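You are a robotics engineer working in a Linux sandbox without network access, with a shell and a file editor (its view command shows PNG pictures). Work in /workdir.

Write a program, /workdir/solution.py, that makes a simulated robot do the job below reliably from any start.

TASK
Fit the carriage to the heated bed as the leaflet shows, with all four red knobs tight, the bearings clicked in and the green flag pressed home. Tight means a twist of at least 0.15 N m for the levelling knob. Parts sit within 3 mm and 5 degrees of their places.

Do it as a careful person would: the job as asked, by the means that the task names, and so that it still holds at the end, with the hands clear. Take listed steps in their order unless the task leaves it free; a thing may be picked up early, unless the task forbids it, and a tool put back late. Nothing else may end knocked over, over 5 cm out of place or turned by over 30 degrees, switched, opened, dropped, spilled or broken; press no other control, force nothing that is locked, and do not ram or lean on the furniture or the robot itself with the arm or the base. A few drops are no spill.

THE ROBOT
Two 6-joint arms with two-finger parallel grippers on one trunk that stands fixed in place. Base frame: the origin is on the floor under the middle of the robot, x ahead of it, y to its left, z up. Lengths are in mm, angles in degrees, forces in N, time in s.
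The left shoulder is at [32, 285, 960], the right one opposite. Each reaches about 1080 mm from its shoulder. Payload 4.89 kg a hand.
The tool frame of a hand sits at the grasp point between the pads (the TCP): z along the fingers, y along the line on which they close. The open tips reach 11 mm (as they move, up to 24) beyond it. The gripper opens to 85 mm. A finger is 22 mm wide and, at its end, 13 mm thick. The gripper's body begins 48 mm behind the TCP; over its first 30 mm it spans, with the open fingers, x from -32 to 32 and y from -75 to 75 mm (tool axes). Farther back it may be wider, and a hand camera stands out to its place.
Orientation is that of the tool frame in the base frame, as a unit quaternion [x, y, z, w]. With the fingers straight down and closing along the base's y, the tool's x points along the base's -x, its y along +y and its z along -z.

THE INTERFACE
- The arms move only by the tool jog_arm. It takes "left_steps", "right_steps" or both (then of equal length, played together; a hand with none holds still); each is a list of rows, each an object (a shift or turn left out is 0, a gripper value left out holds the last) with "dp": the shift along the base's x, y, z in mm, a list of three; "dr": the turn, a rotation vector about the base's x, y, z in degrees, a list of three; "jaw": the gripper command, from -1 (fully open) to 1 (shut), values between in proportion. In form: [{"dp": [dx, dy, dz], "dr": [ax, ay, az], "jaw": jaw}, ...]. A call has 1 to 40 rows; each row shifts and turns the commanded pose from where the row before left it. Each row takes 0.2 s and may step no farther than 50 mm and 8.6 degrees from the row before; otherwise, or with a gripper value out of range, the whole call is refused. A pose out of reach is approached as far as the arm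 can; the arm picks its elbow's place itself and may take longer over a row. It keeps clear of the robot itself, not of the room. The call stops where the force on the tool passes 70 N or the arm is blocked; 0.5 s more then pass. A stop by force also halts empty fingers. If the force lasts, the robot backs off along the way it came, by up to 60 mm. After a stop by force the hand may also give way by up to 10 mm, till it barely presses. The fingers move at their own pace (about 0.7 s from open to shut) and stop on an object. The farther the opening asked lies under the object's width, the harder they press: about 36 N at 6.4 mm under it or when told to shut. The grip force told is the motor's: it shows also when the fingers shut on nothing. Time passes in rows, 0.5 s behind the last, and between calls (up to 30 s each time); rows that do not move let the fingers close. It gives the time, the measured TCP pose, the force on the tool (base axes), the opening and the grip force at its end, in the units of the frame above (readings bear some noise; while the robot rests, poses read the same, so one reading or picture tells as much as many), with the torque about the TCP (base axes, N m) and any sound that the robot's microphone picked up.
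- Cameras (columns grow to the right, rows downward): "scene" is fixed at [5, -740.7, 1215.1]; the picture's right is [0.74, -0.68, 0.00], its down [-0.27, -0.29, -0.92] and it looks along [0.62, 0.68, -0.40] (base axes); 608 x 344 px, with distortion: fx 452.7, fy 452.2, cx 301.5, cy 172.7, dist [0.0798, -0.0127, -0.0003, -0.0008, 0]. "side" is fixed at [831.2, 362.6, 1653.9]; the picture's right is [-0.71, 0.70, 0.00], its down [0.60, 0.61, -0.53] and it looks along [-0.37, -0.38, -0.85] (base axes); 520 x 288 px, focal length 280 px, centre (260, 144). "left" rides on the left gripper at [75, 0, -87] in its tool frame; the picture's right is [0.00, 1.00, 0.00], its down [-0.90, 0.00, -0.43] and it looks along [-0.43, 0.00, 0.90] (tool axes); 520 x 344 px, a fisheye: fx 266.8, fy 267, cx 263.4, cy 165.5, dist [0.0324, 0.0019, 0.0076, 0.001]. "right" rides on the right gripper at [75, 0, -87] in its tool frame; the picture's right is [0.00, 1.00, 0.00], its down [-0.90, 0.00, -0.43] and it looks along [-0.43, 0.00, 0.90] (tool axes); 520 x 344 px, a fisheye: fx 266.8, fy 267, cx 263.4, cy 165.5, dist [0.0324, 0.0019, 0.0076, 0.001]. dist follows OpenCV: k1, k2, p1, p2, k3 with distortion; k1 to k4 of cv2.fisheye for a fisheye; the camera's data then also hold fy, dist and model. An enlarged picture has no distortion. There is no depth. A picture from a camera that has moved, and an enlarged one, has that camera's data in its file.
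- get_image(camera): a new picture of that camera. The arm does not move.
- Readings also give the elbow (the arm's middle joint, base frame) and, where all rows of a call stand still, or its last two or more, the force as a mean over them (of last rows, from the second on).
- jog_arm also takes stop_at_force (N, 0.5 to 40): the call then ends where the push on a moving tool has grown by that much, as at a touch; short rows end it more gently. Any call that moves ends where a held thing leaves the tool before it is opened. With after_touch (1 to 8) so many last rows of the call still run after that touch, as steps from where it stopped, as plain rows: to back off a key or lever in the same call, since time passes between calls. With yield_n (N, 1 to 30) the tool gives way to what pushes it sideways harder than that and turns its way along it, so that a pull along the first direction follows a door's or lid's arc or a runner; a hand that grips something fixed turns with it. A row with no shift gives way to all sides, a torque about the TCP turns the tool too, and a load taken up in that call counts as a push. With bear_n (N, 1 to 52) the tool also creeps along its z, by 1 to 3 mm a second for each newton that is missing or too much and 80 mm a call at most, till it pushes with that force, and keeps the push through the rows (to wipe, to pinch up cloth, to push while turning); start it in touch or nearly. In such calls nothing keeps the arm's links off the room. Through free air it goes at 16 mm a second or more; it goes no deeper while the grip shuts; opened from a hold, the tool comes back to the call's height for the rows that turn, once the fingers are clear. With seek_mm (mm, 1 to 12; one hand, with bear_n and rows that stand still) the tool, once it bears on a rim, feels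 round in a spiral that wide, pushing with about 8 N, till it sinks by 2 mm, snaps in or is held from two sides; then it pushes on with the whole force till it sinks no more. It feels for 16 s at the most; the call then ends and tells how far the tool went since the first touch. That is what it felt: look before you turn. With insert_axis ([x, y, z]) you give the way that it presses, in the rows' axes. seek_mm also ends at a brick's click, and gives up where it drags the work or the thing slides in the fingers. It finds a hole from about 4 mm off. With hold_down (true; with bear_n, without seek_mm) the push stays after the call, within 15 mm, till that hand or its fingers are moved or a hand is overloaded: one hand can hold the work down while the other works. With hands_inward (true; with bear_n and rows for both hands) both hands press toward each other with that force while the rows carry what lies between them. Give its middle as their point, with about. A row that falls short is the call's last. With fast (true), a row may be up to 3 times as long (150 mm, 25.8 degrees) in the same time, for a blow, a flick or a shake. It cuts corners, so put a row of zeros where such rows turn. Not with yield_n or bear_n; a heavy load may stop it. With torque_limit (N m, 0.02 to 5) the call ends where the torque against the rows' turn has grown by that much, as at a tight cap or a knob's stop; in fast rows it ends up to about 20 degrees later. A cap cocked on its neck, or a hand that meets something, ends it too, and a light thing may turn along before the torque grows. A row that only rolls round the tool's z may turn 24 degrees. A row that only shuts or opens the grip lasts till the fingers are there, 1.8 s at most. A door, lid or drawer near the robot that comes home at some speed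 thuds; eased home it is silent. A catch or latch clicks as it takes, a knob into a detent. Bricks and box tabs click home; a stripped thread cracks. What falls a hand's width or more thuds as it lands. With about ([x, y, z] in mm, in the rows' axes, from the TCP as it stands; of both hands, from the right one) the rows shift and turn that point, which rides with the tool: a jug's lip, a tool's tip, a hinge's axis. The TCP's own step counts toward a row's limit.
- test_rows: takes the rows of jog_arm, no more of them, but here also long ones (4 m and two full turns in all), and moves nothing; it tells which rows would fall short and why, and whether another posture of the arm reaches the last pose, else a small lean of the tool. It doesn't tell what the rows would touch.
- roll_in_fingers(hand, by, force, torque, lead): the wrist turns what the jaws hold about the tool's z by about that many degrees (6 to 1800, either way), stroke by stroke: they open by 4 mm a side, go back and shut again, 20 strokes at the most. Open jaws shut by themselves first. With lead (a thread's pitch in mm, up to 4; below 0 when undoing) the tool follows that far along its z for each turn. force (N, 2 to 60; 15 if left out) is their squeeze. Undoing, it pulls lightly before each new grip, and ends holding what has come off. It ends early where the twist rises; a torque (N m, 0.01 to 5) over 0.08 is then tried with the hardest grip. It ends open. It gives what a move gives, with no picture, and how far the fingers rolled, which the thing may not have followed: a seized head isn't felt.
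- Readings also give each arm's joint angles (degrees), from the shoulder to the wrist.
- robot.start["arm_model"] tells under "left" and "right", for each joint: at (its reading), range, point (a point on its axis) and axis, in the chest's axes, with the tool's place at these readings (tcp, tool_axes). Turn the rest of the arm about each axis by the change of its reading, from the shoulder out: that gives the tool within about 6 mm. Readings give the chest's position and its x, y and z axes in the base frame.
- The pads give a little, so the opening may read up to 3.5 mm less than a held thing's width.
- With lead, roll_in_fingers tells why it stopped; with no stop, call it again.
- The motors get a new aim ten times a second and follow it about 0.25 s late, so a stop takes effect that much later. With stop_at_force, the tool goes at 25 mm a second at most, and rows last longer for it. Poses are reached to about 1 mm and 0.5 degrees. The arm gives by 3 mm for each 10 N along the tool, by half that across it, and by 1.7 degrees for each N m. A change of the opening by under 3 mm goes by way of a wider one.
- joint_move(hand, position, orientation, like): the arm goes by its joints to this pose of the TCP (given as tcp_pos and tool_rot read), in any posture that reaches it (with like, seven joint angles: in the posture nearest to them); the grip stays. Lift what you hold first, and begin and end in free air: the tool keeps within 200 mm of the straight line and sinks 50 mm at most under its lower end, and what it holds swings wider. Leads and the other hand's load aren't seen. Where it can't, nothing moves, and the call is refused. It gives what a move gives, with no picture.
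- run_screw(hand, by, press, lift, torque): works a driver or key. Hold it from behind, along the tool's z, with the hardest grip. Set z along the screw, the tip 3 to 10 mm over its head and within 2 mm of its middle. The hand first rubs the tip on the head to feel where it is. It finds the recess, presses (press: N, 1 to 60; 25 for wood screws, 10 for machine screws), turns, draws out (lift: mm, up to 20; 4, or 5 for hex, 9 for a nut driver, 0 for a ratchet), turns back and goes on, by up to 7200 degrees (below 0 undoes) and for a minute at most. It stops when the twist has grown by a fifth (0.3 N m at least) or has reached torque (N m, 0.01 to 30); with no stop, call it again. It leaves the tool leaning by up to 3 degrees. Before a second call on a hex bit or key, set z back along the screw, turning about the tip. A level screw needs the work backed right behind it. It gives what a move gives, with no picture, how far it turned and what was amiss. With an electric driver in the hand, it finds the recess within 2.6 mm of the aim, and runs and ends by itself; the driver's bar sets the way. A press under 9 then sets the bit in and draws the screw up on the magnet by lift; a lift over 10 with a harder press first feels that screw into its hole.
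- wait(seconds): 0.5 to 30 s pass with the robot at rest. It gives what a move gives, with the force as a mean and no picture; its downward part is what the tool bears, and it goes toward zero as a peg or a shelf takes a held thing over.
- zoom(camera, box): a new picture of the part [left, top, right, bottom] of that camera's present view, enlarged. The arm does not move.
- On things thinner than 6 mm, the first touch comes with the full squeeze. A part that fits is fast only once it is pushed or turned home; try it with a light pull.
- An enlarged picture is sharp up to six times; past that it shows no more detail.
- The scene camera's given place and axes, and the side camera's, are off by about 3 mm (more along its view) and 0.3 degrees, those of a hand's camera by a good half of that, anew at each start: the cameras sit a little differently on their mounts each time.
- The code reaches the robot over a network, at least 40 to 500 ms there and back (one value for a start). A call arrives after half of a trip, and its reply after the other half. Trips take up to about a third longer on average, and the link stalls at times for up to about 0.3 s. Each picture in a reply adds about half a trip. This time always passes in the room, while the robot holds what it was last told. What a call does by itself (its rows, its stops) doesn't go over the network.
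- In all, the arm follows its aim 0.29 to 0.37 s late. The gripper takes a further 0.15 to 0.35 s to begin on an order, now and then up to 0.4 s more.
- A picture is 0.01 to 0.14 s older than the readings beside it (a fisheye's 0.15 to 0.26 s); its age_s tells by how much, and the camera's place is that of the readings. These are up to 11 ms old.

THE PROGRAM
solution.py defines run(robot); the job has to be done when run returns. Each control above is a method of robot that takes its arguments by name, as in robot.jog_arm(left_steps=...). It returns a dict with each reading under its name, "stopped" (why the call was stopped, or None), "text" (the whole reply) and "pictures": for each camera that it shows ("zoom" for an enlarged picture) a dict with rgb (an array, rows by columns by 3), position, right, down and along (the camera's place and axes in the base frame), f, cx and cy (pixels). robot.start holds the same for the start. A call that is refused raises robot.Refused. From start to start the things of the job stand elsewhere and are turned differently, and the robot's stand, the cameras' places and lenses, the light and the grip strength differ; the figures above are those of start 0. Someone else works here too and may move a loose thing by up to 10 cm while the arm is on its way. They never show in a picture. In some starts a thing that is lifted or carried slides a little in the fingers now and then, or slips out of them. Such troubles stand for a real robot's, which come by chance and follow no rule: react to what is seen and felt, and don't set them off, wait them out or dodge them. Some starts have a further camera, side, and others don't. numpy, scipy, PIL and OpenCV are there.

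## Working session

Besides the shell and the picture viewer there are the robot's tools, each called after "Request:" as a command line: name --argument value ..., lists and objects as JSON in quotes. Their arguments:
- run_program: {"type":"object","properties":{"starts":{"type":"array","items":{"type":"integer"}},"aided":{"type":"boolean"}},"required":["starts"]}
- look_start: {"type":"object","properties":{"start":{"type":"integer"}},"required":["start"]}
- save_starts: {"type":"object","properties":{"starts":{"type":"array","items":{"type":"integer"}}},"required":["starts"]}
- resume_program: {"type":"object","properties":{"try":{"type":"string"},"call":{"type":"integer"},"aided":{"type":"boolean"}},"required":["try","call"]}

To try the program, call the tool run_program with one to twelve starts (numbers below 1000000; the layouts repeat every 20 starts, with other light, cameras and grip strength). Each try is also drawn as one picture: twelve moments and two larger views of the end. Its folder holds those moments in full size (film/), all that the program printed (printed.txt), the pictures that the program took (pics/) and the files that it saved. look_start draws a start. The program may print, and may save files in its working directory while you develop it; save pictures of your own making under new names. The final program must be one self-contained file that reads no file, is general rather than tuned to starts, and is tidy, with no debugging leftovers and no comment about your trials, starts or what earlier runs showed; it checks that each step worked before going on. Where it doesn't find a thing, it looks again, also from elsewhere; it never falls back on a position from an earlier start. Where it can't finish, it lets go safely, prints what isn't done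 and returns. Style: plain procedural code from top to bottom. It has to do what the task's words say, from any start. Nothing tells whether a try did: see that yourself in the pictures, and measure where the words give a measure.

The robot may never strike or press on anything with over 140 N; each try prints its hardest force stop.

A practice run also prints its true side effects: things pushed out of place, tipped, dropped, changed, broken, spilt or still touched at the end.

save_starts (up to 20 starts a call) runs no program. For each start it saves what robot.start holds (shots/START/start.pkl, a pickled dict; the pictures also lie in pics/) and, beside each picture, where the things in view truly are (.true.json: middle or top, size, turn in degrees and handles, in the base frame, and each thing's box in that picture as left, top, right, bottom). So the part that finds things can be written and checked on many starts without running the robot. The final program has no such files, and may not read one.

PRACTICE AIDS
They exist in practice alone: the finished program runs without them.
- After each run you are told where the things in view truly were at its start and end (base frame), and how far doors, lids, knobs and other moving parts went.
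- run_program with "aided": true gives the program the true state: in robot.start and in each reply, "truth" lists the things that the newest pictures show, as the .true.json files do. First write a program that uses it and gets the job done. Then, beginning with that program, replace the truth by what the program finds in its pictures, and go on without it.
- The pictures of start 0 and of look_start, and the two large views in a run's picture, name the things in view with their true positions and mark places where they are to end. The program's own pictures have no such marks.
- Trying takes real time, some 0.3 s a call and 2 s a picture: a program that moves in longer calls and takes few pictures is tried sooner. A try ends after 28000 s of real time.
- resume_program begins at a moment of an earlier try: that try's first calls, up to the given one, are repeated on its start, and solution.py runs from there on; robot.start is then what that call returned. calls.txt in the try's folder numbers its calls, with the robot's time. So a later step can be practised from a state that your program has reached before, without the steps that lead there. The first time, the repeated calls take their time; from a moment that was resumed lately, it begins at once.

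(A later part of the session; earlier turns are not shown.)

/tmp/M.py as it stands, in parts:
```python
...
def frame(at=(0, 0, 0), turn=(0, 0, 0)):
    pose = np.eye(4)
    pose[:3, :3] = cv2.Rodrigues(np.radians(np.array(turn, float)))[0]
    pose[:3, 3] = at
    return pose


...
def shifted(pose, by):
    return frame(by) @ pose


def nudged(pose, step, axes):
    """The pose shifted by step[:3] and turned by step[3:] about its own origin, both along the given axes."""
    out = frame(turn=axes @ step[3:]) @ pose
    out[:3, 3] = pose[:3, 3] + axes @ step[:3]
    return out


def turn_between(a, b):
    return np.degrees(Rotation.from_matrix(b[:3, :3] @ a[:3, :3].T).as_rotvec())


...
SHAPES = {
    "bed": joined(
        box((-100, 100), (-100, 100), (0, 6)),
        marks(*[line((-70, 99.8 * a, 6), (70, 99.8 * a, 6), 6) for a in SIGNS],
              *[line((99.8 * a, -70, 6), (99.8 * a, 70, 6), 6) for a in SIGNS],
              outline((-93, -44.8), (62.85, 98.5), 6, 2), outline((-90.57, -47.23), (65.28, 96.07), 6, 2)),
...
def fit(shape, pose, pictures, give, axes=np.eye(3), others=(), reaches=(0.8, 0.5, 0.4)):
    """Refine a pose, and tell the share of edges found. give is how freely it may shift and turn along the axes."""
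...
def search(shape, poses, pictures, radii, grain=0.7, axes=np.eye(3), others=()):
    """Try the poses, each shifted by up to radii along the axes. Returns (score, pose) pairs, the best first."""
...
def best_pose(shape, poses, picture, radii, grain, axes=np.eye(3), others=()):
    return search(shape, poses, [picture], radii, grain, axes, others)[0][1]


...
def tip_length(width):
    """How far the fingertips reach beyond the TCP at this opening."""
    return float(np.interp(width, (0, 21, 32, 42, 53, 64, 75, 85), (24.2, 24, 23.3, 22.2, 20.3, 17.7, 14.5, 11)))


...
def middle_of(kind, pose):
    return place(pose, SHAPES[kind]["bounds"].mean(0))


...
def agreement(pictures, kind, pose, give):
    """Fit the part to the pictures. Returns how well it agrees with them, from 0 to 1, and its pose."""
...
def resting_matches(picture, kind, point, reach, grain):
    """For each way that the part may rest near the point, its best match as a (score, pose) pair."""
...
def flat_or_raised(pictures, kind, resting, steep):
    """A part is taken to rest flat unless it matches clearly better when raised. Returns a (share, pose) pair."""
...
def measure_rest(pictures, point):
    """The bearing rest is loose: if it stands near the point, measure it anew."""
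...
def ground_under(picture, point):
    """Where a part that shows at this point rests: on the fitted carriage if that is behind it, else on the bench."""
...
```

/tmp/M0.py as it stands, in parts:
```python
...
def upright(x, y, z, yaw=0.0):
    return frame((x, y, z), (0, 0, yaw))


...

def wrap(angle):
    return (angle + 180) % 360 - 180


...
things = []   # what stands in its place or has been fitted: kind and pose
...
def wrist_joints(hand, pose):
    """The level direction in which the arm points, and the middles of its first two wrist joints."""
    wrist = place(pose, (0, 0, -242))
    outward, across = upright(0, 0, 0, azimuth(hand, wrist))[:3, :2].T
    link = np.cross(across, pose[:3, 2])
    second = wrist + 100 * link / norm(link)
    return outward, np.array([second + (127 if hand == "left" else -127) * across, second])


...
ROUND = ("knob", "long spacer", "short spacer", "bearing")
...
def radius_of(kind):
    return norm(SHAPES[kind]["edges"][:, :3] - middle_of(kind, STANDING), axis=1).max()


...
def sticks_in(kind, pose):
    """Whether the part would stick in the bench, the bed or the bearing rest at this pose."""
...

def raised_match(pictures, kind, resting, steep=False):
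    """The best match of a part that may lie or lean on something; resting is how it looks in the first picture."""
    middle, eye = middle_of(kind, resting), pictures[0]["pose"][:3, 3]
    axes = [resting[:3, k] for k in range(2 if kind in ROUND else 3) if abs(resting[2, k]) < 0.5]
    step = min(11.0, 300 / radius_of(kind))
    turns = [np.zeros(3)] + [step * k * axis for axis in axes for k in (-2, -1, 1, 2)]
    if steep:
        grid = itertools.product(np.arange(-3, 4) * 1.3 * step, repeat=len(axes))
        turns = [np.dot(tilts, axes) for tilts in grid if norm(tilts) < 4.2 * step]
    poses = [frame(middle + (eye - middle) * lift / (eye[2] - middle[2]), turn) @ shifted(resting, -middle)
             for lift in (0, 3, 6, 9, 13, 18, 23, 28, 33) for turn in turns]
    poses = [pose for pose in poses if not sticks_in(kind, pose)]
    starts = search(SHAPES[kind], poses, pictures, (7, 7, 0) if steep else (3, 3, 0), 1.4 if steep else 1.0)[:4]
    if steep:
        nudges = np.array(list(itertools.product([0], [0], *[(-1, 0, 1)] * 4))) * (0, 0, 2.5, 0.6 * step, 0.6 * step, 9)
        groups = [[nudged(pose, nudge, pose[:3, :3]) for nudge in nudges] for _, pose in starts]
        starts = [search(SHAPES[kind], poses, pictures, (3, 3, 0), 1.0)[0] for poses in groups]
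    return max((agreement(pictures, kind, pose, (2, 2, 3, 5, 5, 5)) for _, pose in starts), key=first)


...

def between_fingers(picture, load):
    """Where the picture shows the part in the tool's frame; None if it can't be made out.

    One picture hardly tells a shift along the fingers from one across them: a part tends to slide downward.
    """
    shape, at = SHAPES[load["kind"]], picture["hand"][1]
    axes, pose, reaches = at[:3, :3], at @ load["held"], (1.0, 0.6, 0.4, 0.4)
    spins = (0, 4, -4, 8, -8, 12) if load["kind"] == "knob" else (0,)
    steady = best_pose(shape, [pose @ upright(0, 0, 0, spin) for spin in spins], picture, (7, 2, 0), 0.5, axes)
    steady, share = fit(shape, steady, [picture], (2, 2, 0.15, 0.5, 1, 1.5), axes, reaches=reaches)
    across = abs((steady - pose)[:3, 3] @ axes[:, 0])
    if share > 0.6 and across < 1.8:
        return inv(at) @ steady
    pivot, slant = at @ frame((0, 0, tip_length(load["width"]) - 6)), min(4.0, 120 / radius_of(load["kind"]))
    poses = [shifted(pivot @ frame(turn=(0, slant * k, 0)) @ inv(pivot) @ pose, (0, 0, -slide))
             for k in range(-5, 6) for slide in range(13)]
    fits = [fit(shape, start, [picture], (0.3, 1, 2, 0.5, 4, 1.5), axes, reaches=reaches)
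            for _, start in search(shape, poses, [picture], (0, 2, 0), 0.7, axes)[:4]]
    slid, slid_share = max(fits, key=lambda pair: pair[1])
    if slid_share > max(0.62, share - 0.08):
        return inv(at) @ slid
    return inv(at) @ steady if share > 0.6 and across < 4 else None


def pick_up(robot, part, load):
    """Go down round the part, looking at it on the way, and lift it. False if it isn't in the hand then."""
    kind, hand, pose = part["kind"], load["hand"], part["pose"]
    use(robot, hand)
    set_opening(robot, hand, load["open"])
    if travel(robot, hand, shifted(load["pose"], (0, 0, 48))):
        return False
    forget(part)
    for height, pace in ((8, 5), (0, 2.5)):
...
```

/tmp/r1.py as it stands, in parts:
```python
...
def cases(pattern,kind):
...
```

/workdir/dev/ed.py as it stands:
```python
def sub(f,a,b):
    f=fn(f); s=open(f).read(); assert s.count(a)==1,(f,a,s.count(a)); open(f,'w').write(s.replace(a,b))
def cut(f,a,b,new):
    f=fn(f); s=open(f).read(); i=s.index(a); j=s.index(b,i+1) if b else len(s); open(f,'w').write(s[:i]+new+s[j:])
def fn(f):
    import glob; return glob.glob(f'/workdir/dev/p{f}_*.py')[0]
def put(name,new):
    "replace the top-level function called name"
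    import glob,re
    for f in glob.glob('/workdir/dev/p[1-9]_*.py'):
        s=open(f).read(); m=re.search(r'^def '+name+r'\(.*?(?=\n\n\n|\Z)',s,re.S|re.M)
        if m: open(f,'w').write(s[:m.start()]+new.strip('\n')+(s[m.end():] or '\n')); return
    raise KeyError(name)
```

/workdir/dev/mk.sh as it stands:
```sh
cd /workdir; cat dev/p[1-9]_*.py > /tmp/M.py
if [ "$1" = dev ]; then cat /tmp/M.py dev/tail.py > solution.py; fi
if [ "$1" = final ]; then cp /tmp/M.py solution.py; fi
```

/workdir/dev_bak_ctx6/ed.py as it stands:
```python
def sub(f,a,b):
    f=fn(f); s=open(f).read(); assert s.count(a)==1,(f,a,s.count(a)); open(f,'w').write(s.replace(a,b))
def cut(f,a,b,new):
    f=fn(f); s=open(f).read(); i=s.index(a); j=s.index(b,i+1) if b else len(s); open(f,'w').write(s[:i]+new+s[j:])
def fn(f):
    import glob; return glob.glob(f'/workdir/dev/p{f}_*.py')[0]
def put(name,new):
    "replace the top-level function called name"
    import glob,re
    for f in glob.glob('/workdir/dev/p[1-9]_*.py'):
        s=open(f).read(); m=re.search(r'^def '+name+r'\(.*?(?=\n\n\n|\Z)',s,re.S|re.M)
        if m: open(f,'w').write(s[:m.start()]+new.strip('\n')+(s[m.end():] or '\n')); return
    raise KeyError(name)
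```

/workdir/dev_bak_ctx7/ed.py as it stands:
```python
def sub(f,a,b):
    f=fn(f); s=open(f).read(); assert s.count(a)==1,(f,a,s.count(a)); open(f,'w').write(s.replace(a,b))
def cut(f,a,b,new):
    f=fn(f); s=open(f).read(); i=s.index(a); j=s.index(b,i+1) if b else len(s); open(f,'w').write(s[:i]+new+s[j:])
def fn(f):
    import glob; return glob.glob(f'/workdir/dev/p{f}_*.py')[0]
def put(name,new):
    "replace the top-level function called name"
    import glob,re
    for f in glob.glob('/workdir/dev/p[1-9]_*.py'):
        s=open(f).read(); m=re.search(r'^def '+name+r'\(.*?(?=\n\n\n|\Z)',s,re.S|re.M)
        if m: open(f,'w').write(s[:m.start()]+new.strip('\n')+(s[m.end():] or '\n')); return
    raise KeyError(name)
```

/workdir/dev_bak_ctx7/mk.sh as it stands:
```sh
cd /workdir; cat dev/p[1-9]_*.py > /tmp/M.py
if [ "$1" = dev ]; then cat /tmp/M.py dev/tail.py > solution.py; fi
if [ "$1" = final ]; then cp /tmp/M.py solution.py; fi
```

View /tmp/a.png

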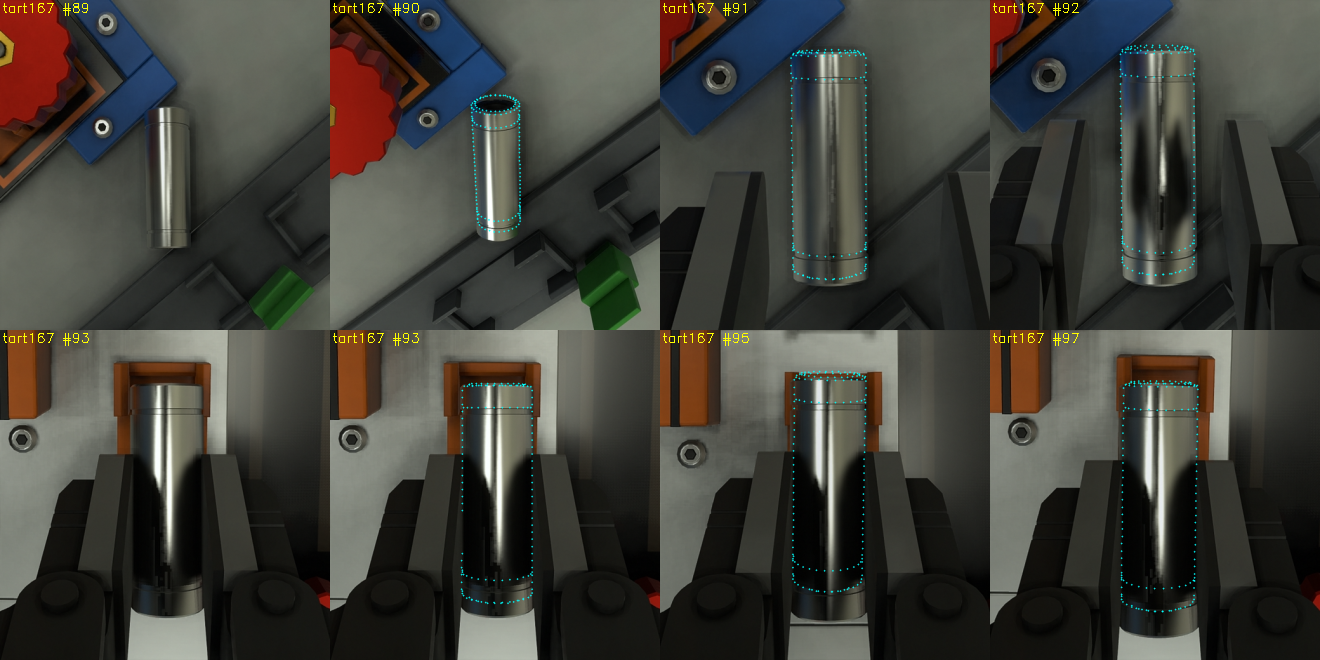

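```bash
cd /workdir; grep -B22 "1700 TRY" runs/031_start188/log.txt | head -8| cut -c1-200; python3 dev/show.py /tmp/a.png 4 340 031_start179 94 96 97r 97 031_start188 85 87 88r 88 90 92 94 031_start161 95
```

```text
1590     JOG left the held thing left the tool; the commanded pose is now the measured one [] [700.9,1.1,782.6] open 0.3 F [0.4, -0.2, 1.5]
1594   pick False open 26.0
1594 TRY bearing FAILED
1602   stock #83 cpu 2 [('fl', 0.35), ('be', 0.45), ('be', 0.45), ('be', 0.36)]
1613   locate bearing #85 sc 0.45 True [716.8,1.4,750.1][-112.1,47.6,91.0] top 762.0 cpu 1
1613   plan left cost 11.9 w 15 open 26 lean 0 at [716.8,1.4,770.5] cpu 9
1628     pick_up #86 share 0.48 col 1.00
1632     pick_up #87 share 0.60 col 1.00
```

View /tmp/a.png

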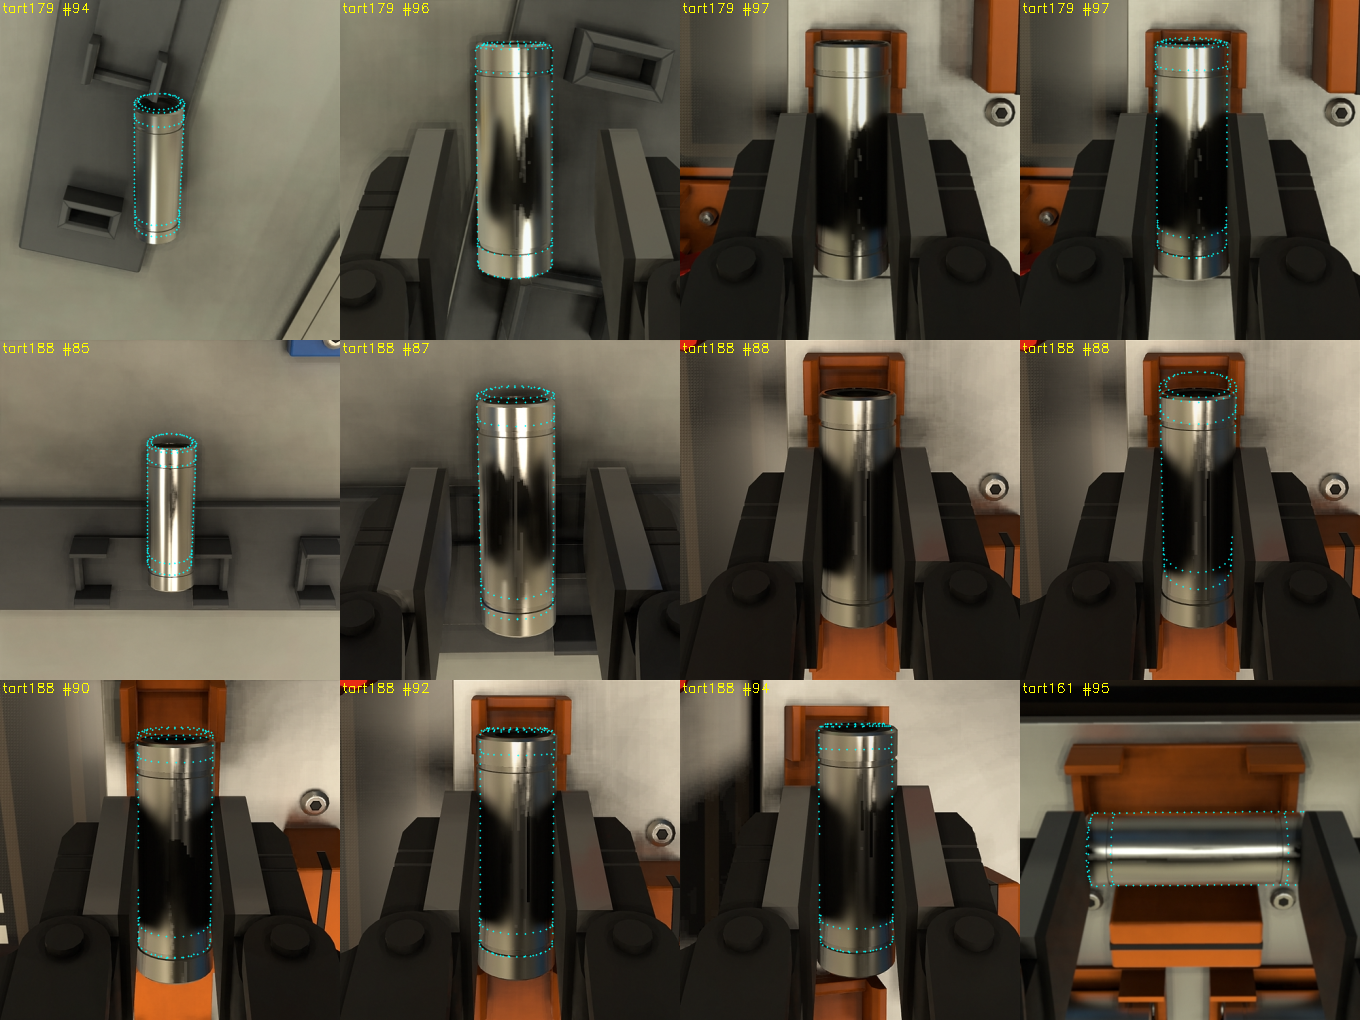

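```bash
cd /workdir; cat > /tmp/h1.py <<'E'
import sys,glob,re,time; sys.path[:0]=['/tmp','/workdir/dev']
import M,dbg,show,numpy as np,pickle
from numpy.linalg import inv,norm
np.set_printoptions(precision=1,suppress=True,linewidth=200)
def inhand(pattern,kinds=None,firsts=True):
    for d in sorted(glob.glob(f'/workdir/runs/{pattern}')):
        run=d.split('/')[-1]; D=pickle.load(open(d+'/rec.pkl','rb')); L=open(d+'/log.txt').read().splitlines()
        for i,l in enumerate(L):
            if m:=re.search(r'locate (.*) #',l): kind=m.group(1)
            if m:=re.search(r'plan \w+ cost \S+ w (\S+)',l): width=float(m.group(1))
            m=re.search(r'inhand #(\d+) steady (\S+) (SLID lost|SLID to (\[.*?\])(\[.*?\])|) d (\[.*?\])(\[.*?\])',l)
            if not m or (kinds and kind not in kinds) or 'lost' in l: continue
            if firsts and 'pick True' not in L[i-1]: continue
            n=int(m.group(1)); rec=D['rec'][n]; r=inv(rec['tool'])@rec['fits'][-1][1]
            dp,dr=(m.group(4),m.group(5)) if m.group(4) else (m.group(6),m.group(7))
            held=M.nudged(r,-np.r_[eval(dp),eval(dr)],np.eye(3))
            j=next(k for k in range(i,len(L)) if ' TRY ' in L[k])
            gaps=re.findall(r'push gap (\S+)','\n'.join(L[i:j]))
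            yield run,n,{'kind':kind,'held':held,'width':width},r,gaps,bool(m.group(4))
if __name__=='__main__':
  for pat in sys.argv[1:]:
    for run,n,load,r,gaps,slid in inhand(pat,['bearing']):
        pic=show.pic(run,n)[0]; shape,at=M.SHAPES['bearing'],pic['hand'][1]; axes,pose,reaches=at[:3,:3],at@load['held'],(1,.6,.4,.4)
        near=M.best_pose(shape,[pose],pic,(1.5,2,0),0.5,axes)
        near,s0=M.fit(shape,near,[pic],(2,2,.15,.5,1,1.5),axes,reaches=reaches)
        s_old=M.fit(shape,at@r,[pic],(.05,.05,.05,.05,.05,.05),axes,reaches=(.4,.4))[1]
        t=time.time()
        pivot=at@M.frame((0,0,M.tip_length(load['width'])-6))
        poses=[M.shifted(pivot@M.frame(turn=(0,4*k,0))@inv(pivot)@pose,(0,0,-slide)) for k in range(-5,6) for slide in range(-6,13)]
        fits=[M.fit(shape,st,[pic],(1,1,2,.5,4,1.5),axes,reaches=reaches) for _,st in M.search(shape,poses,[pic],(2,2,0),.7,axes)[:12]]
        b,sb=max(fits,key=lambda p:p[1])
        f=lambda P:f"{(inv(at)@P-load['held'])[:3,3]} {M.turn_between(load['held'],inv(at)@P)[1]:.0f}"
        if slid or sb>s0+0.08 or norm((near-at@r)[:3,3])>1:
            print(run[-3:],n,f"w{load['width']:.0f} old{'S' if slid else ''} {s_old:.2f} {f(at@r)} | near {s0:.2f} {f(near)} | best {sb:.2f} {f(b)} gaps {gaps} {time.time()-t:.1f}",flush=True)
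E
(python3 /tmp/h1.py '028_*' '024_*' > /tmp/o1.txt 2>&1 &); python3 /tmp/h1.py '031_*' '030_*'; sleep 5; cat /tmp/o1.txt
```

```text
160 94 w15 old 0.81 [-0.  0.  0.] -0 | near 0.78 [-0.  0.  0.] -0 | best 0.88 [-1.7 -0.2  2.6] -4 gaps ['0.4', '-0.5'] 0.3
160 107 w15 old 0.74 [-0.9 -0.7  0. ] -0 | near 0.71 [-0.9 -0.7 -0. ] -0 | best 0.88 [-0.4 -0.7 -1.8] -4 gaps ['0.4', '-0.3'] 0.3
161 83 w15 old 0.73 [ 0.5 -0.1  0. ] 0 | near 0.77 [0.4 0.5 0. ] 0 | best 0.88 [-1.3 -0.2  2.4] -1 gaps ['0.5', '-0.6'] 0.3
161 89 w15 old 0.74 [ 0.3 -0.   0. ] 0 | near 0.75 [ 0.3 -0.   0. ] -0 | best 0.83 [-1.4 -0.1  2.1] -3 gaps ['0.5', '-0.5'] 0.3
161 95 w45 oldS 0.77 [-3.   1.4  1.8] -20 | near 0.56 [-0.5 -1.8  0. ] 0 | best 0.72 [-3.  -0.9  1.8] -12 gaps ['4.0', '1.2', '-0.5'] 0.3
162 89 w15 old 0.84 [ 0.1 -0.4  0. ] 0 | near 0.80 [ 0.3 -0.4 -0. ] -0 | best 0.89 [-1.6 -0.5  2.9] -4 gaps ['0.2', '-0.5'] 0.4
163 97 w15 old 0.84 [-0.3  0.3  0. ] 0 | near 0.83 [-0.3  0.3 -0. ] 0 | best 0.92 [ 0.2  0.2 -0.9] 0 gaps ['0.1', '-0.6'] 0.4
164 86 w45 old 0.72 [-0.1 -0.8  0. ] 0 | near 0.92 [-0.1  0.5 -0. ] 0 | best 0.90 [-0.2  0.3  0.1] 8 gaps ['3.6', '0.2', '0.1'] 0.4
167 93 w15 oldS 0.80 [-2.7 -0.1  4. ] -7 | near 0.66 [-0.5 -0.4 -0. ] -0 | best 0.92 [ 0.9 -0.6 -3.5] -4 gaps ['-9.5', '0.5'] 0.3
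175 96 w15 old 0.84 [ 0.1 -0.3  0. ] 0 | near 0.83 [ 0.1 -0.3 -0. ] -0 | best 0.91 [-0.6  0.   1.2] -0 gaps ['1.1', '0.1'] 0.3
177 94 w15 old 0.79 [-0.1  0.1 -0. ] 0 | near 0.77 [-0.1  0.1  0. ] 0 | best 0.89 [-1.1  0.3  1.4] -0 gaps ['0.4', '-0.9'] 0.3
179 91 w15 old 0.76 [-0.1  0.1 -0. ] 1 | near 0.74 [-0.1  0.3  0. ] 0 | best 0.83 [ 0.   0.7 -0.3] 1 gaps ['0.8', '-0.1'] 0.3
179 97 w15 oldS 0.82 [-3.4  0.4  9.9] 2 | near 0.88 [ 0.7  0.9 -0. ] -1 | best 0.86 [0.6 0.7 4.8] 10 gaps ['-10.0', '-0.6'] 0.3
188 88 w15 oldS 0.75 [-0.7  0.2  4.7] 11 | near 0.66 [-1.9  0.3  0. ] -1 | best 0.86 [-0.6  0.1 -3.5] -5 gaps ['-4.3', '-0.3'] 0.3
149 83 w45 oldS 0.94 [-1.   0.7  4.8] -8 | near 0.70 [ 2.  -0.1  0. ] 0 | best 0.94 [-1.   0.7  4.8] -8 gaps ['1.2', '-0.4'] 0.3
151 89 w15 old 0.75 [ 0.5 -0.1  0. ] 0 | near 0.76 [ 0.5 -0.1  0. ] 0 | best 0.87 [-1.4 -0.3  3.1] -4 gaps ['0.5', '-0.1'] 0.3
152 95 w15 old 0.78 [ 0.3 -0.2  0. ] 0 | near 0.76 [ 0.3 -0.2 -0. ] 0 | best 0.85 [-0.9  0.   2.2] -3 gaps ['3.4', '0.5', '-0.6'] 0.3
156 88 w15 old 0.70 [ 0.2 -0.1  0. ] 0 | near 0.72 [ 0.2 -0.1 -0. ] 0 | best 0.81 [-1.7  0.   5.4] 4 gaps ['0.3', '-0.2'] 0.3
157 119 w15 old 0.93 [-0.7  0.1 -0. ] 1 | near 0.82 [-0.6  0.2  0. ] 1 | best 0.91 [-0.3 -0.2 -0.5] 2 gaps ['1.9', '0.1', '-0.7'] 0.3
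158 89 w15 old 0.77 [ 0.4 -0.4  0. ] 0 | near 0.80 [0.4 0.6 0. ] 0 | best 0.87 [-1.2 -0.   2.5] -1 gaps ['0.6', '0.0'] 0.3
159 104 w15 old 0.73 [ 0.8 -0.8  0. ] 0 | near 0.72 [ 0.8 -0.8  0. ] 0 | best 0.85 [-1.9 -0.3  4. ] -3 gaps ['4.9', '1.9', '-0.3'] 0.3
168 91 w15 old 0.64 [0.3 0.2 0. ] -0 | near 0.67 [0.3 0.2 0. ] 0 | best 0.87 [-1.2 -0.6  3.2] 0 gaps ['5.5', '2.1', '0.3'] 0.3
138 83 w15 old 0.72 [-0.3  0.  -0. ] -0 | near 0.69 [-0.3 -0.  -0. ] 0 | best 0.81 [-1.6  0.5  2.1] -3 gaps ['0.3', '0.1'] 0.3
138 95 w45 old 0.75 [0.2 1.2 0. ] -0 | near 0.89 [ 0.2 -0.   0. ] 0 | best 0.93 [-0.5 -0.2  0.9] -12 gaps ['1.5', '0.1'] 0.3
139 89 w15 oldS 0.86 [-0.8 -0.2  0.4] -2 | near 0.83 [-0.4 -0.2 -0. ] -0 | best 0.81 [ 1.3 -0.2  3. ] 15 gaps ['-0.0', '0.4'] 0.4
141 95 w45 old 0.87 [-0.5 -0.1  0. ] -0 | near 0.79 [-0.5 -1.4  0. ] -0 | best 0.90 [-1.  -0.3  0.8] -12 gaps ['0.8', '0.5'] 0.3
144 88 w45 oldS 0.77 [-3.  -0.8  1. ] -20 | near 0.61 [ 0.3 -0.1 -0. ] 0 | best 0.98 [4.  0.2 2.4] 12 gaps ['-0.9', '0.0'] 0.3
144 100 w15 old 0.81 [-0.5  0.4  0. ] 0 | near 0.79 [-0.5  0.4 -0. ] 0 | best 0.89 [-0.7 -0.2  0.1] -0 gaps ['0.1', '-0.3'] 0.3
146 117 w15 old 0.76 [-0.4  0.3  0. ] 0 | near 0.76 [-0.4  0.3  0. ] 0 | best 0.86 [-0.8  0.5  0.7] 0 gaps ['0.5', '-0.7'] 0.4
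147 83 w15 oldS 0.83 [-3.2 -0.2  7.8] -2 | near 0.69 [ 0.1 -0.6  0. ] -0 | best 0.92 [ 1.6 -0.8 -3.4] -5 gaps ['-5.4', '-0.4'] 0.3
154 99 w15 old 0.72 [0.1 0.  0. ] -0 | near 0.71 [ 0.1 -0.  -0. ] 0 | best 0.82 [-1.7  0.1  5.3] 4 gaps ['0.2', '0.2'] 0.3
154 105 w15 old 0.85 [ 1.3 -0.3  0. ] 0 | near 0.74 [ 1.3 -0.1 -0. ] 0 | best 0.92 [-0.4  0.2  2.4] -1 gaps ['1.0', '0.1'] 0.3
125 101 w15 old 0.88 [-0.3 -1.7  0. ] -0 | near 0.88 [-0.3 -1.7 -0. ] -0 | best 0.97 [ 0.2 -1.7 -0.8] -0 gaps ['0.4', '-0.6'] 0.3
126 88 w15 old 0.81 [-0.2  1.   0. ] 0 | near 0.83 [-0.2  1.   0. ] 0 | best 0.91 [-0.7  1.2  0.7] -0 gaps ['0.3', '0.6'] 0.3
128 132 w45 oldS 0.93 [-2.2 -1.4 -0.6] -16 | near 0.59 [-1.7 -1.5 -0. ] -0 | best 0.94 [-2.  -1.4 -0.8] -4 gaps ['0.3', '-0.5'] 0.3
132 83 w15 old 0.81 [0.1 0.6 0. ] 0 | near 0.80 [0.1 0.6 0. ] 0 | best 0.89 [-1.6  0.8  2.9] -3 gaps ['0.5', '-0.6'] 0.3
135 95 w15 old 0.70 [1.2 1.4 0. ] 0 | near 0.67 [1.2 1.4 0. ] 0 | best 0.91 [-0.6  1.3  3.6] -0 gaps ['4.2', '2.1', '-0.6'] 0.3
137 94 w15 old 0.81 [-0.9  0.8  0. ] -0 | near 0.74 [-0.9  1.3  0. ] 0 | best 0.83 [-1.   0.8  0.1] -0 gaps ['0.6', '0.8'] 0.3
```

```bash
cd /workdir; cp /tmp/M.py /tmp/M0.py; cat > /tmp/r10.py <<'E'
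import sys,time,copy,math,json,glob; sys.path[:0]=['/tmp','/workdir/dev']
from r1 import *
np.set_printoptions(precision=1)
kind='bearing'
for pat in sys.argv[1:]:
  for run,n,ok,pose in cases(pat,kind):
    pics=[show.pic(run,k)[0] for k in (n,n-1)]
    M.measure_rest(pics,pose[:3,3])
    ground=M.ground_under(pics[0],M.middle_of(kind,pose))
    for score,resting in M.resting_matches(pics[0],kind,ground,16,1):
        a,b=(M.flat_or_raised(pics,kind,resting,s) for s in(False,True))
        best=max(a,b,key=M.first); t=time.time()
        # local multi-start
        P=best[1]; eye=pics[0]['pose'][:3,3]; mid=P[:3,3]; ray=(eye-mid)/norm(eye-mid); ax=np.cross(P[:3,2],ray); ax/=norm(ax)
        poses=[M.frame(mid+ray*l,ax*tl)@M.shifted(P,-mid) for l in(-4,-2,0,2,4,6) for tl in(-12,-8,-4,0,4,8,12)]
        st=M.search(M.SHAPES[kind],poses,pics,(3,3,0),0.6)[:6]
        c=max((M.agreement(pics,kind,p,(2,2,3,5,5,5)) for _,p in st),key=M.first)
        f=lambda r:f"{r[0]:.2f} {r[1][:3,3]-pose[:3,3]} {np.degrees(np.arcsin(r[1][2,2])):.0f}"
        if max(b[0],c[0])>a[0]+0.08: print(run[-3:],n,pose[2,3],'|',f(a),'|',f(b),'|',f(c),f'{time.time()-t:.1f}',flush=True)
E
(python3 /tmp/r10.py '028_*' > /tmp/o1.txt 2>&1 &); python3 /tmp/r10.py '031_*' '030_*'; cat /tmp/o1.txt
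```

```text
160 104 778.6 | 0.53 [-0.9  1.1 -3.2] -0 | 0.79 [-0.  -0.3  0.5] 5 | 0.80 [-0. -0.  0.] 4 0.2
163 100 747.9 | 0.53 [ 1.4 -3.4 -0. ] 0 | 0.76 [-0.1  0.3 -0. ] 0 | 0.83 [-0.1  0.4  0.1] 0 0.2
164 83 747.6 | 0.56 [ 1.  -0.2  0. ] -0 | 0.61 [ 1.9 -0.4  0. ] -0 | 0.79 [-0.  -0.1  0.2] 0 0.2
167 90 747.6 | 0.67 [0.  0.1 0. ] 0 | 0.86 [ 0.2 -0.1  3.6] -7 | 0.86 [ 0.2 -0.1  3.6] -7 0.2
177 85 751.8 | 0.55 [ 0.2  0.4 -0.4] 10 | 0.67 [ 0.  -0.  -0.1] 8 | 0.67 [ 0.  -0.  -0.1] 8 0.3
177 91 748.3 | 0.61 [ 0.1 -0.8 -0. ] -0 | 0.76 [-0.  0. -0.] -0 | 0.78 [-0.   0.  -0.2] -1 0.3
179 88 756.2 | 0.74 [ 0.  -0.1 -0.7] 2 | 0.75 [-0.  -0.1 -0.7] 2 | 0.83 [-0.   0.  -0.1] -0 0.2
188 80 754.1 | 0.47 [-1.1 -0.3 -5.5] -7 | 0.79 [ 0.2 -0.2 -0.4] -19 | 0.83 [ 0.  -0.  -0.1] -18 0.3
149 92 747.4 | 0.64 [0.1 0.4 0. ] 0 | 0.63 [0.  0.6 0. ] 0 | 0.84 [ 0.3 -0.  -0.7] -0 0.2
156 97 747.6 | 0.62 [ 1.8 -0.9 -0. ] 0 | 0.83 [-0. -0. -0.] -0 | 0.83 [0.1 0.2 0.3] 0 0.2
157 83 754.4 | 0.53 [ 0.1 -0.9 -2.6] 11 | 0.74 [ 0.1 -2.7 -3.5] 8 | 0.73 [ 0.2 -2.7 -3.5] 8 0.2
157 88 747.9 | 0.69 [ 0.2 -0.3 -0. ] 0 | 0.81 [-0.  0. -0.] -0 | 0.81 [-0.   0.  -0.1] -0 0.2
157 106 747.9 | 0.08 [ -4.  -10.1  -0. ] -0 | 0.81 [ 0.2 -1.9 10.6] -32 | 0.80 [ 0.2 -1.9 10.6] -32 0.2
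157 116 757.3 | 0.10 [ 0.7 -5.9 -9.4] -0 | 0.85 [-0.  -1.1  1.4] -32 | 0.85 [-0.  -1.1  1.4] -32 0.2
159 91 757.7 | 0.77 [ 0.  -0.  -0.7] 2 | 0.85 [0.  0.1 0.1] 5 | 0.85 [0.  0.1 0.1] 5 0.2
168 83 753.7 | 0.48 [ 0.4  0.3 -0.1] -14 | 0.73 [-0.1  0.   0.1] -18 | 0.73 [-0.1  0.   0.1] -18 0.2
168 88 753.9 | 0.48 [-0.2 -0.  -3.6] -10 | 0.78 [-0.3 -0.4 -0.1] -17 | 0.78 [-0.3 -0.4 -0.1] -17 0.2
140 80 747.6 | 0.58 [ 1.7  0.5 -0. ] 0 | 0.65 [ 2.   0.6 -0. ] 0 | 0.84 [ 0.  -0.  -0.3] 0 0.3
141 80 747.3 | 0.56 [-0.  -0.5 -0. ] -0 | 0.56 [ 0.2  1.1 -0. ] -0 | 0.78 [ 0.2 -0.1 -0.3] -1 0.2
142 80 747.1 | 0.58 [ 0.9 -0.3  0. ] -0 | 0.58 [ 0.9 -0.3  0. ] -0 | 0.69 [ 0.2 -0.2  0.4] 1 0.2
142 86 747.1 | 0.66 [1.  1.7 0. ] -0 | 0.84 [0. 0. 0.] -0 | 0.67 [ 1.3  1.4 -0.3] -3 0.2
143 88 747.5 | 0.55 [ 0.8 -0.7 -0. ] 0 | 0.82 [-0. -0. -0.] 0 | 0.83 [ 0.   0.3 -0.7] 0 0.2
147 80 748.4 | 0.54 [1.4 2.2 2.3] -2 | 0.83 [-0.1  0.   2.8] -8 | 0.84 [-0.1 -0.   2.7] -8 0.2
147 92 748.4 | 0.59 [ 0.  0. -0.] -0 | 0.59 [ 0.  0. -0.] -0 | 0.79 [-0.7 -0.3 -0.5] 1 0.3
```

```bash
cd /workdir; PYTHONPATH=dev python3 - <<'E'
from ed import *
put('raised_match','''def tilted(kind, pose, ray, lifts, turns):
    """The pose lifted along the ray and turned about the part's middle, in all ways that keep it out of things."""
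    middle = middle_of(kind, pose)
    poses = [frame(middle + ray * lift / ray[2], turn) @ shifted(pose, -middle) for lift in lifts for turn in turns]
    return [pose for pose in poses if not sticks_in(kind, pose, 3.5)] or [pose]


def raised_match(pictures, kind, resting, steep):
    """The best match of a part that may lie or lean on something; resting is how it looks in the first picture."""
    shape, free, step = SHAPES[kind], (2, 2, 3, 5, 5, 5), min(11.0, 300 / radius_of(kind))
    ray = pictures[0]["pose"][:3, 3] - middle_of(kind, resting)
    axes = [resting[:3, k] for k in range(2 if kind in ROUND else 3) if abs(resting[2, k]) < 0.5]
    axes = [axis - ray * (axis @ ray) / (ray @ ray) for axis in axes]
    turns = slight = np.array([np.zeros(3)] + [step * k * axis for axis in axes for k in (-2, -1, 1, 2)])
    if steep:
        grid = itertools.product(np.arange(-3, 4) * 1.3 * step, repeat=len(axes))
        turns = [np.dot(tilts, axes) for tilts in grid if norm(tilts) < 4.2 * step]
    poses = tilted(kind, resting, ray, (0, 3, 6, 9, 13, 18, 23, 28, 33), turns)
    starts = search(shape, poses, pictures, (7, 7, 0) if steep else (3, 3, 0), 1.4 if steep else 1.0)[:4]
    if steep:
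        nudges = np.array(list(itertools.product([0], [0], *[(-1, 0, 1)] * 4))) * (0, 0, 2.5, 0.6 * step, 0.6 * step, 9)
        groups = [[nudged(pose, nudge, pose[:3, :3]) for nudge in nudges] for _, pose in starts]
        starts = [search(shape, poses, pictures, (3, 3, 0), 1.0)[0] for poses in groups]
    rough = max((agreement(pictures, kind, pose, free) for _, pose in starts), key=first)
    starts = search(shape, tilted(kind, rough[1], ray, range(-4, 7, 2), 0.4 * slight), pictures, (3, 3, 0), 0.6)[:6]
    return max(rough, *(agreement(pictures, kind, pose, free) for _, pose in starts), key=first)
''')
cut(6,'def between_fingers','def pick_up','''def between_fingers(picture, load):
    """Where the picture shows the part in the tool's frame; None if it can't be made out.

    One picture hardly tells a shift along the fingers from one across them: a part tends to slide downward.
    """
    shape, at = SHAPES[load["kind"]], picture["hand"][1]
    axes, pose, reaches = at[:3, :3], at @ load["held"], (1.0, 0.6, 0.4, 0.4)
    poses = [pose @ upright(0, 0, 0, spin) for spin in ((0, 4, -4, 8, -8, 12) if load["kind"] == "knob" else (0,))]
    starts = [best_pose(shape, poses, picture, (radius, 2, 0), 0.5, axes) for radius in (1.5, 7)]
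    fits = [fit(shape, start, [picture], (2, 2, 0.15, 0.5, 1, 1.5), axes, reaches=reaches) for start in starts]
    steady, share = max(fits, key=second)
    across = abs((steady - pose)[:3, 3] @ axes[:, 0])
    if share > 0.6 and across < 1.8:
        return inv(at) @ steady
    pivot, slant = at @ frame((0, 0, tip_length(load["width"]) - 6)), min(4.0, 120 / radius_of(load["kind"]))
    poses = [shifted(pivot @ frame(turn=(0, slant * k, 0)) @ inv(pivot) @ pose, (0, 0, -slide))
             for k in range(-5, 6) for slide in range(-5, 13)]
    fits = [fit(shape, start, [picture], (0.7, 1, 2, 0.5, 4, 1.5), axes, reaches=reaches)
            for _, start in search(shape, poses, [picture], (1.5, 2, 0), 0.7, axes)[:10]]
    slid, slid_share = max(fits, key=second)
    if slid_share > max(0.62, share - 0.08):
        return inv(at) @ slid
    return inv(at) @ steady if share > 0.6 and across < 4 else None


''')
sub(1,'''def wrap(angle):''','''def second(pair):
    return pair[1]


def wrap(angle):''')
sub(3,'''    second = wrist + 100 * link / norm(link)
    return outward, np.array([second + (127 if hand == "left" else -127) * across, second])''','''    joint = wrist + 100 * link / norm(link)
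    return outward, np.array([joint + (127 if hand == "left" else -127) * across, joint])''')
E
sh dev/mk.sh; cat > /tmp/h2.py <<'E'
import sys; sys.path[:0]=['/tmp','/workdir/dev']
from h1 import *
import M0
cnt=0
for pat in sys.argv[1:]:
    for run,n,load,r,gaps,slid in inhand(pat):
        pic=show.pic(run,n)[0]; at=pic['hand'][1]; cnt+=1
        a,b=M0.between_fingers(pic,load),M.between_fingers(pic,load)
        sh=lambda P:M.fit(M.SHAPES[load['kind']],at@P,[pic],(.05,)*6,reaches=(.4,.4))[1]
        f=lambda P:'None' if P is None else f"{sh(P):.2f} {(P-load['held'])[:3,3]} {M.turn_between(load['held'],P)[1]:.0f}"
        if slid or a is None or b is None or norm((a-b)[:3,3])>0.6: print(run[-3:],n,load['kind'],f"w{load['width']:.0f}",'| old',f(a),'| new',f(b),gaps,flush=True)
print(cnt)
E
(python3 /tmp/h2.py '028_*' '024_*' > /tmp/o1.txt 2>&1 &); python3 /tmp/h2.py '031_*' '030_*'; sleep 15; cat /tmp/o1.txt
```

```text
161 95 bearing w45 | old 0.79 [-3.   1.4  1.8] -20 | new 0.74 [-3.  -0.9  1.8] -12 ['4.0', '1.2', '-0.5']
163 92 knob w40 | old 0.97 [0.1 0.1 2.2] 0 | new 0.97 [-0.4  0.1  2.9] -0 ['-0.8']
167 93 bearing w15 | old 0.80 [-2.7 -0.1  4. ] -7 | new 0.92 [ 0.9 -0.6 -3.5] -4 ['-9.5', '0.5']
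179 35 short spacer w16 | old 0.78 [-2.4  0.   0. ] -0 | new 0.80 [-1.6  0.2 -0.9] -8 ['28.0', '-2.2']
179 97 bearing w15 | old 0.89 [ 0.7  0.9 -0. ] -1 | new 0.89 [ 0.7  0.9 -0. ] -1 ['-10.0', '-0.6']
188 88 bearing w15 | old 0.73 [-0.7  0.   4.8] 11 | new 0.87 [-0.7  0.1 -3.4] -5 ['-4.3', '-0.3']
149 83 bearing w45 | old 0.94 [-1.   0.7  4.8] -8 | new 0.94 [-1.   0.7  4.8] -8 ['1.2', '-0.4']
151 56 carriage w36 | old 0.87 [-0.2 -0.1  6. ] 1 | new 0.89 [-0.1 -0.2  5.8] 0 ['17.0', '-0.8']
166 49 long spacer w16 | old 0.87 [-2.4 -0.4  0. ] 0 | new 0.91 [-1.6 -0.4 -1. ] -1 ['31.9', '-2.4']
168 40 long spacer w16 | old 0.79 [-3.4 -0.2 -0. ] 0 | new 0.85 [-2.  -0.2 -1.5] 2 ['31.8', '-2.7']
168 81 knob w40 | old 0.93 [-0.1  0.1  3.4] 1 | new 0.96 [-0.2  0.1  3.5] 1 ['-0.6']
337
138 56 carriage w36 | old 0.85 [-0.2 -0.4  6. ] 0 | new 0.84 [-0.3 -0.4  6.1] 0 ['0.0']
138 78 knob w40 | old 0.90 [-0.1  0.   2.2] 1 | new 0.93 [-0.5  0.   2.7] 1 ['-0.8']
139 89 bearing w15 | old 0.85 [-0.8 -0.2  0.4] -2 | new 0.83 [-0.4 -0.2 -0. ] -0 ['-0.0', '0.4']
141 38 long spacer w16 | old 0.81 [ 0.  -0.4  0.1] 3 | new 0.88 [-1.6 -0.   1.8] -1 ['34.1', '-0.5']
144 73 knob w40 | old 0.79 [0.2 0.1 3.9] 3 | new 0.86 [-0.9  0.1  5.3] 2 ['0.1']
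144 88 bearing w45 | old 0.77 [ 1.2 -0.6  6.2] 8 | new 0.99 [3.8 0.1 2.5] 16 ['-0.9', '0.0']
146 92 bearing w45 | old 0.71 [-1.6 -0.6  0. ] -0 | new 0.88 [-1.4  0.4 -0. ] -0 ['-0.1', '-0.5']
147 83 bearing w15 | old 0.83 [-3.2 -0.3  7.8] -2 | new 0.70 [ 0.1 -0.6  0. ] -0 ['-5.4', '-0.4']
126 62 knob w40 | old 0.88 [ 0.2 -0.7  1.8] -0 | new 0.93 [ 1.5 -0.7  0. ] 1 ['-0.7']
128 49 long spacer w16 | old 0.84 [-2.5 -1.8 -0. ] 0 | new 0.87 [-0.9 -2.  -2.2] -2 ['34.2', '-0.8']
128 68 knob w40 | old 0.73 [ 0.1 -1.2  2.7] -1 | new 0.97 [ 1.7 -1.4  0.6] 1 ['-0.3']
128 132 bearing w45 | old 0.94 [-2.2 -1.4 -0.6] -16 | new 0.95 [-2.2 -1.4 -0.6] -8 ['0.3', '-0.5']
133 69 knob w40 | old 0.70 [ 0.1 -1.3  2.5] -2 | new 0.88 [ 1.3 -1.2  0.5] 2 ['-0.2']
133 100 bearing w15 | old 0.81 [-2.1 -0.2  0. ] 0 | new 0.82 [-0.6  0.7 -5.1] -7 ['0.5', '-0.8']
137 32 short spacer w16 | old 0.68 [ 0.3  0.9 -0.4] 10 | new 0.79 [-1.   0.7 -0.8] -10 ['29.7', '-0.7']
137 63 knob w40 | old 0.76 [ 2.5  0.1 -0. ] -1 | new 0.88 [1.2 0.1 1.1] 0 ['-0.4']
327
```

```bash
cd /workdir; PYTHONPATH=dev python3 - <<'E'
from ed import *
sub(6,'''    if slid_share > max(0.62, share - 0.08):
''','''    risen = (slid - pose)[2, 3] > 0.5
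    if slid_share > max(0.62, share + (0.05 if risen else -0.08)):
''')
E
sh dev/mk.sh; python3 /tmp/h2.py '024_start133' '024_start137' '031_start167' '031_start188' '031_start179' '030_start168'; (for k in bearing "short spacer" "strain relief"; do echo == $k; python3 /tmp/r8.py "$k" '031_*' '030_*'; done > /tmp/o1.txt 2>&1 &) ; for k in "long spacer" "knob"; do echo == $k; timeout 250 python3 /tmp/r8.py "$k" '031_*' ; done;  cat /tmp/o1.txt
```

```text
133 69 knob w40 | old 0.70 [ 0.1 -1.3  2.5] -2 | new 0.88 [ 1.3 -1.2  0.5] 2 ['-0.2']
137 32 short spacer w16 | old 0.68 [ 0.3  0.9 -0.4] 10 | new 0.77 [-2.1  0.6 -0. ] 0 ['29.7', '-0.7']
137 63 knob w40 | old 0.76 [ 2.5  0.1 -0. ] -1 | new 0.88 [1.2 0.1 1.1] 0 ['-0.4']
167 93 bearing w15 | old 0.80 [-2.7 -0.1  4. ] -7 | new 0.92 [ 0.9 -0.6 -3.5] -4 ['-9.5', '0.5']
188 88 bearing w15 | old 0.73 [-0.7  0.   4.8] 11 | new 0.87 [-0.7  0.1 -3.4] -5 ['-4.3', '-0.3']
179 97 bearing w15 | old 0.89 [ 0.7  0.9 -0. ] -1 | new 0.89 [ 0.7  0.9 -0. ] -1 ['-10.0', '-0.6']
168 40 long spacer w16 | old 0.79 [-3.4 -0.2 -0. ] 0 | new 0.85 [-2.  -0.2 -1.5] 2 ['31.8', '-2.7']
168 81 knob w40 | old 0.93 [-0.1  0.1  3.4] 1 | new 0.96 [-0.2  0.1  3.5] 1 ['-0.6']
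84
== long spacer
167 56 | True 0.79 [0.4 0.2 0.1] tilt 90 | True 0.82 [0.4 0.2 0.1] tilt 90 truth
175 42 | True 0.78 [0.2 0.4 0.4] tilt 90 | True 0.82 [0.2 0.4 0.4] tilt 90 truth
38 [0.79, 0.794]
== knob
52 [0.852, 0.851]
== bearing
160 91 | True 0.61 [0.9 0.4 0.4] tilt 0 | True 0.82 [-0.5  0.1  0.4] tilt -0 truth
160 104 | True 0.79 [0. 0. 0.] tilt 5 | True 0.81 [ 0.   0.3 -0.7] tilt 4 
162 86 | True 0.61 [1.1 0.9 0.6] tilt -0 | True 0.85 [0.5 0.1 0.6] tilt -0 truth
163 100 | True 0.76 [ 0.1 -0.5  0.9] tilt 0 | True 0.83 [ 0.1 -0.3  0.9] tilt 0 truth
164 83 | True 0.63 [ 1.1 -0.3  0.6] tilt -0 | True 0.76 [-0.8  0.1  0.6] tilt 0 truth
167 90 | True 0.66 [-0.5  0.9 -2.4] tilt 0 | True 0.84 [-0.3  0.7  1.2] tilt -7 truth
175 81 | True 0.78 [0.5 0.  0.9] tilt -0 | True 0.79 [0.5 0.1 2.1] tilt 2 truth
179 88 | True 0.74 [-0.1  0.4  0.5] tilt 2 | True 0.81 [-0.1  0.5  1. ] tilt -1 truth
149 92 | True 0.64 [-0.2  0.4  0.4] tilt 0 | True 0.84 [-0.3 -0.   0.4] tilt -0 truth
155 80 | True 0.76 [ 0.3  0.6 -0. ] tilt -2 | True 0.82 [0.4 0.6 1.3] tilt 2 truth
159 84 | True 0.71 [ 0.2 -0.1 -0.2] tilt -2 | True 0.78 [ 0.2 -0.3  0.5] tilt 0 truth
159 91 | True 0.77 [0.3 4.5 2. ] tilt 2 | True 0.85 [0.3 4.6 2.8] tilt 5 truth
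159 96 | True 0.79 [1.  4.2 2. ] tilt 2 | True 0.81 [1.  4.2 2.7] tilt 5 truth
159 101 | True 0.78 [2.  4.2 2. ] tilt 2 | True 0.81 [1.9 4.3 2.8] tilt 5 truth
166 85 | True 0.63 [ 0.2 -0.7  0.3] tilt 0 | True 0.62 [ 0.6 -1.3  0.3] tilt -0 truth
85 [0.752, 0.768]
== short spacer
161 29 | True 0.73 [-0.4  0.1 -0.1] tilt 90 | True 0.69 [-0.3  0.1 -0.1] tilt 90 truth
164 32 | True 0.69 [0. 0. 0.] tilt 90 | True 0.73 [ 0. -0. -0.] tilt 90 
177 29 | True 0.74 [-0.5 -0.3  0.8] tilt 90 | True 0.79 [-0.4 -0.3  0.8] tilt 90 truth
25 [0.704, 0.706]
== strain relief
```

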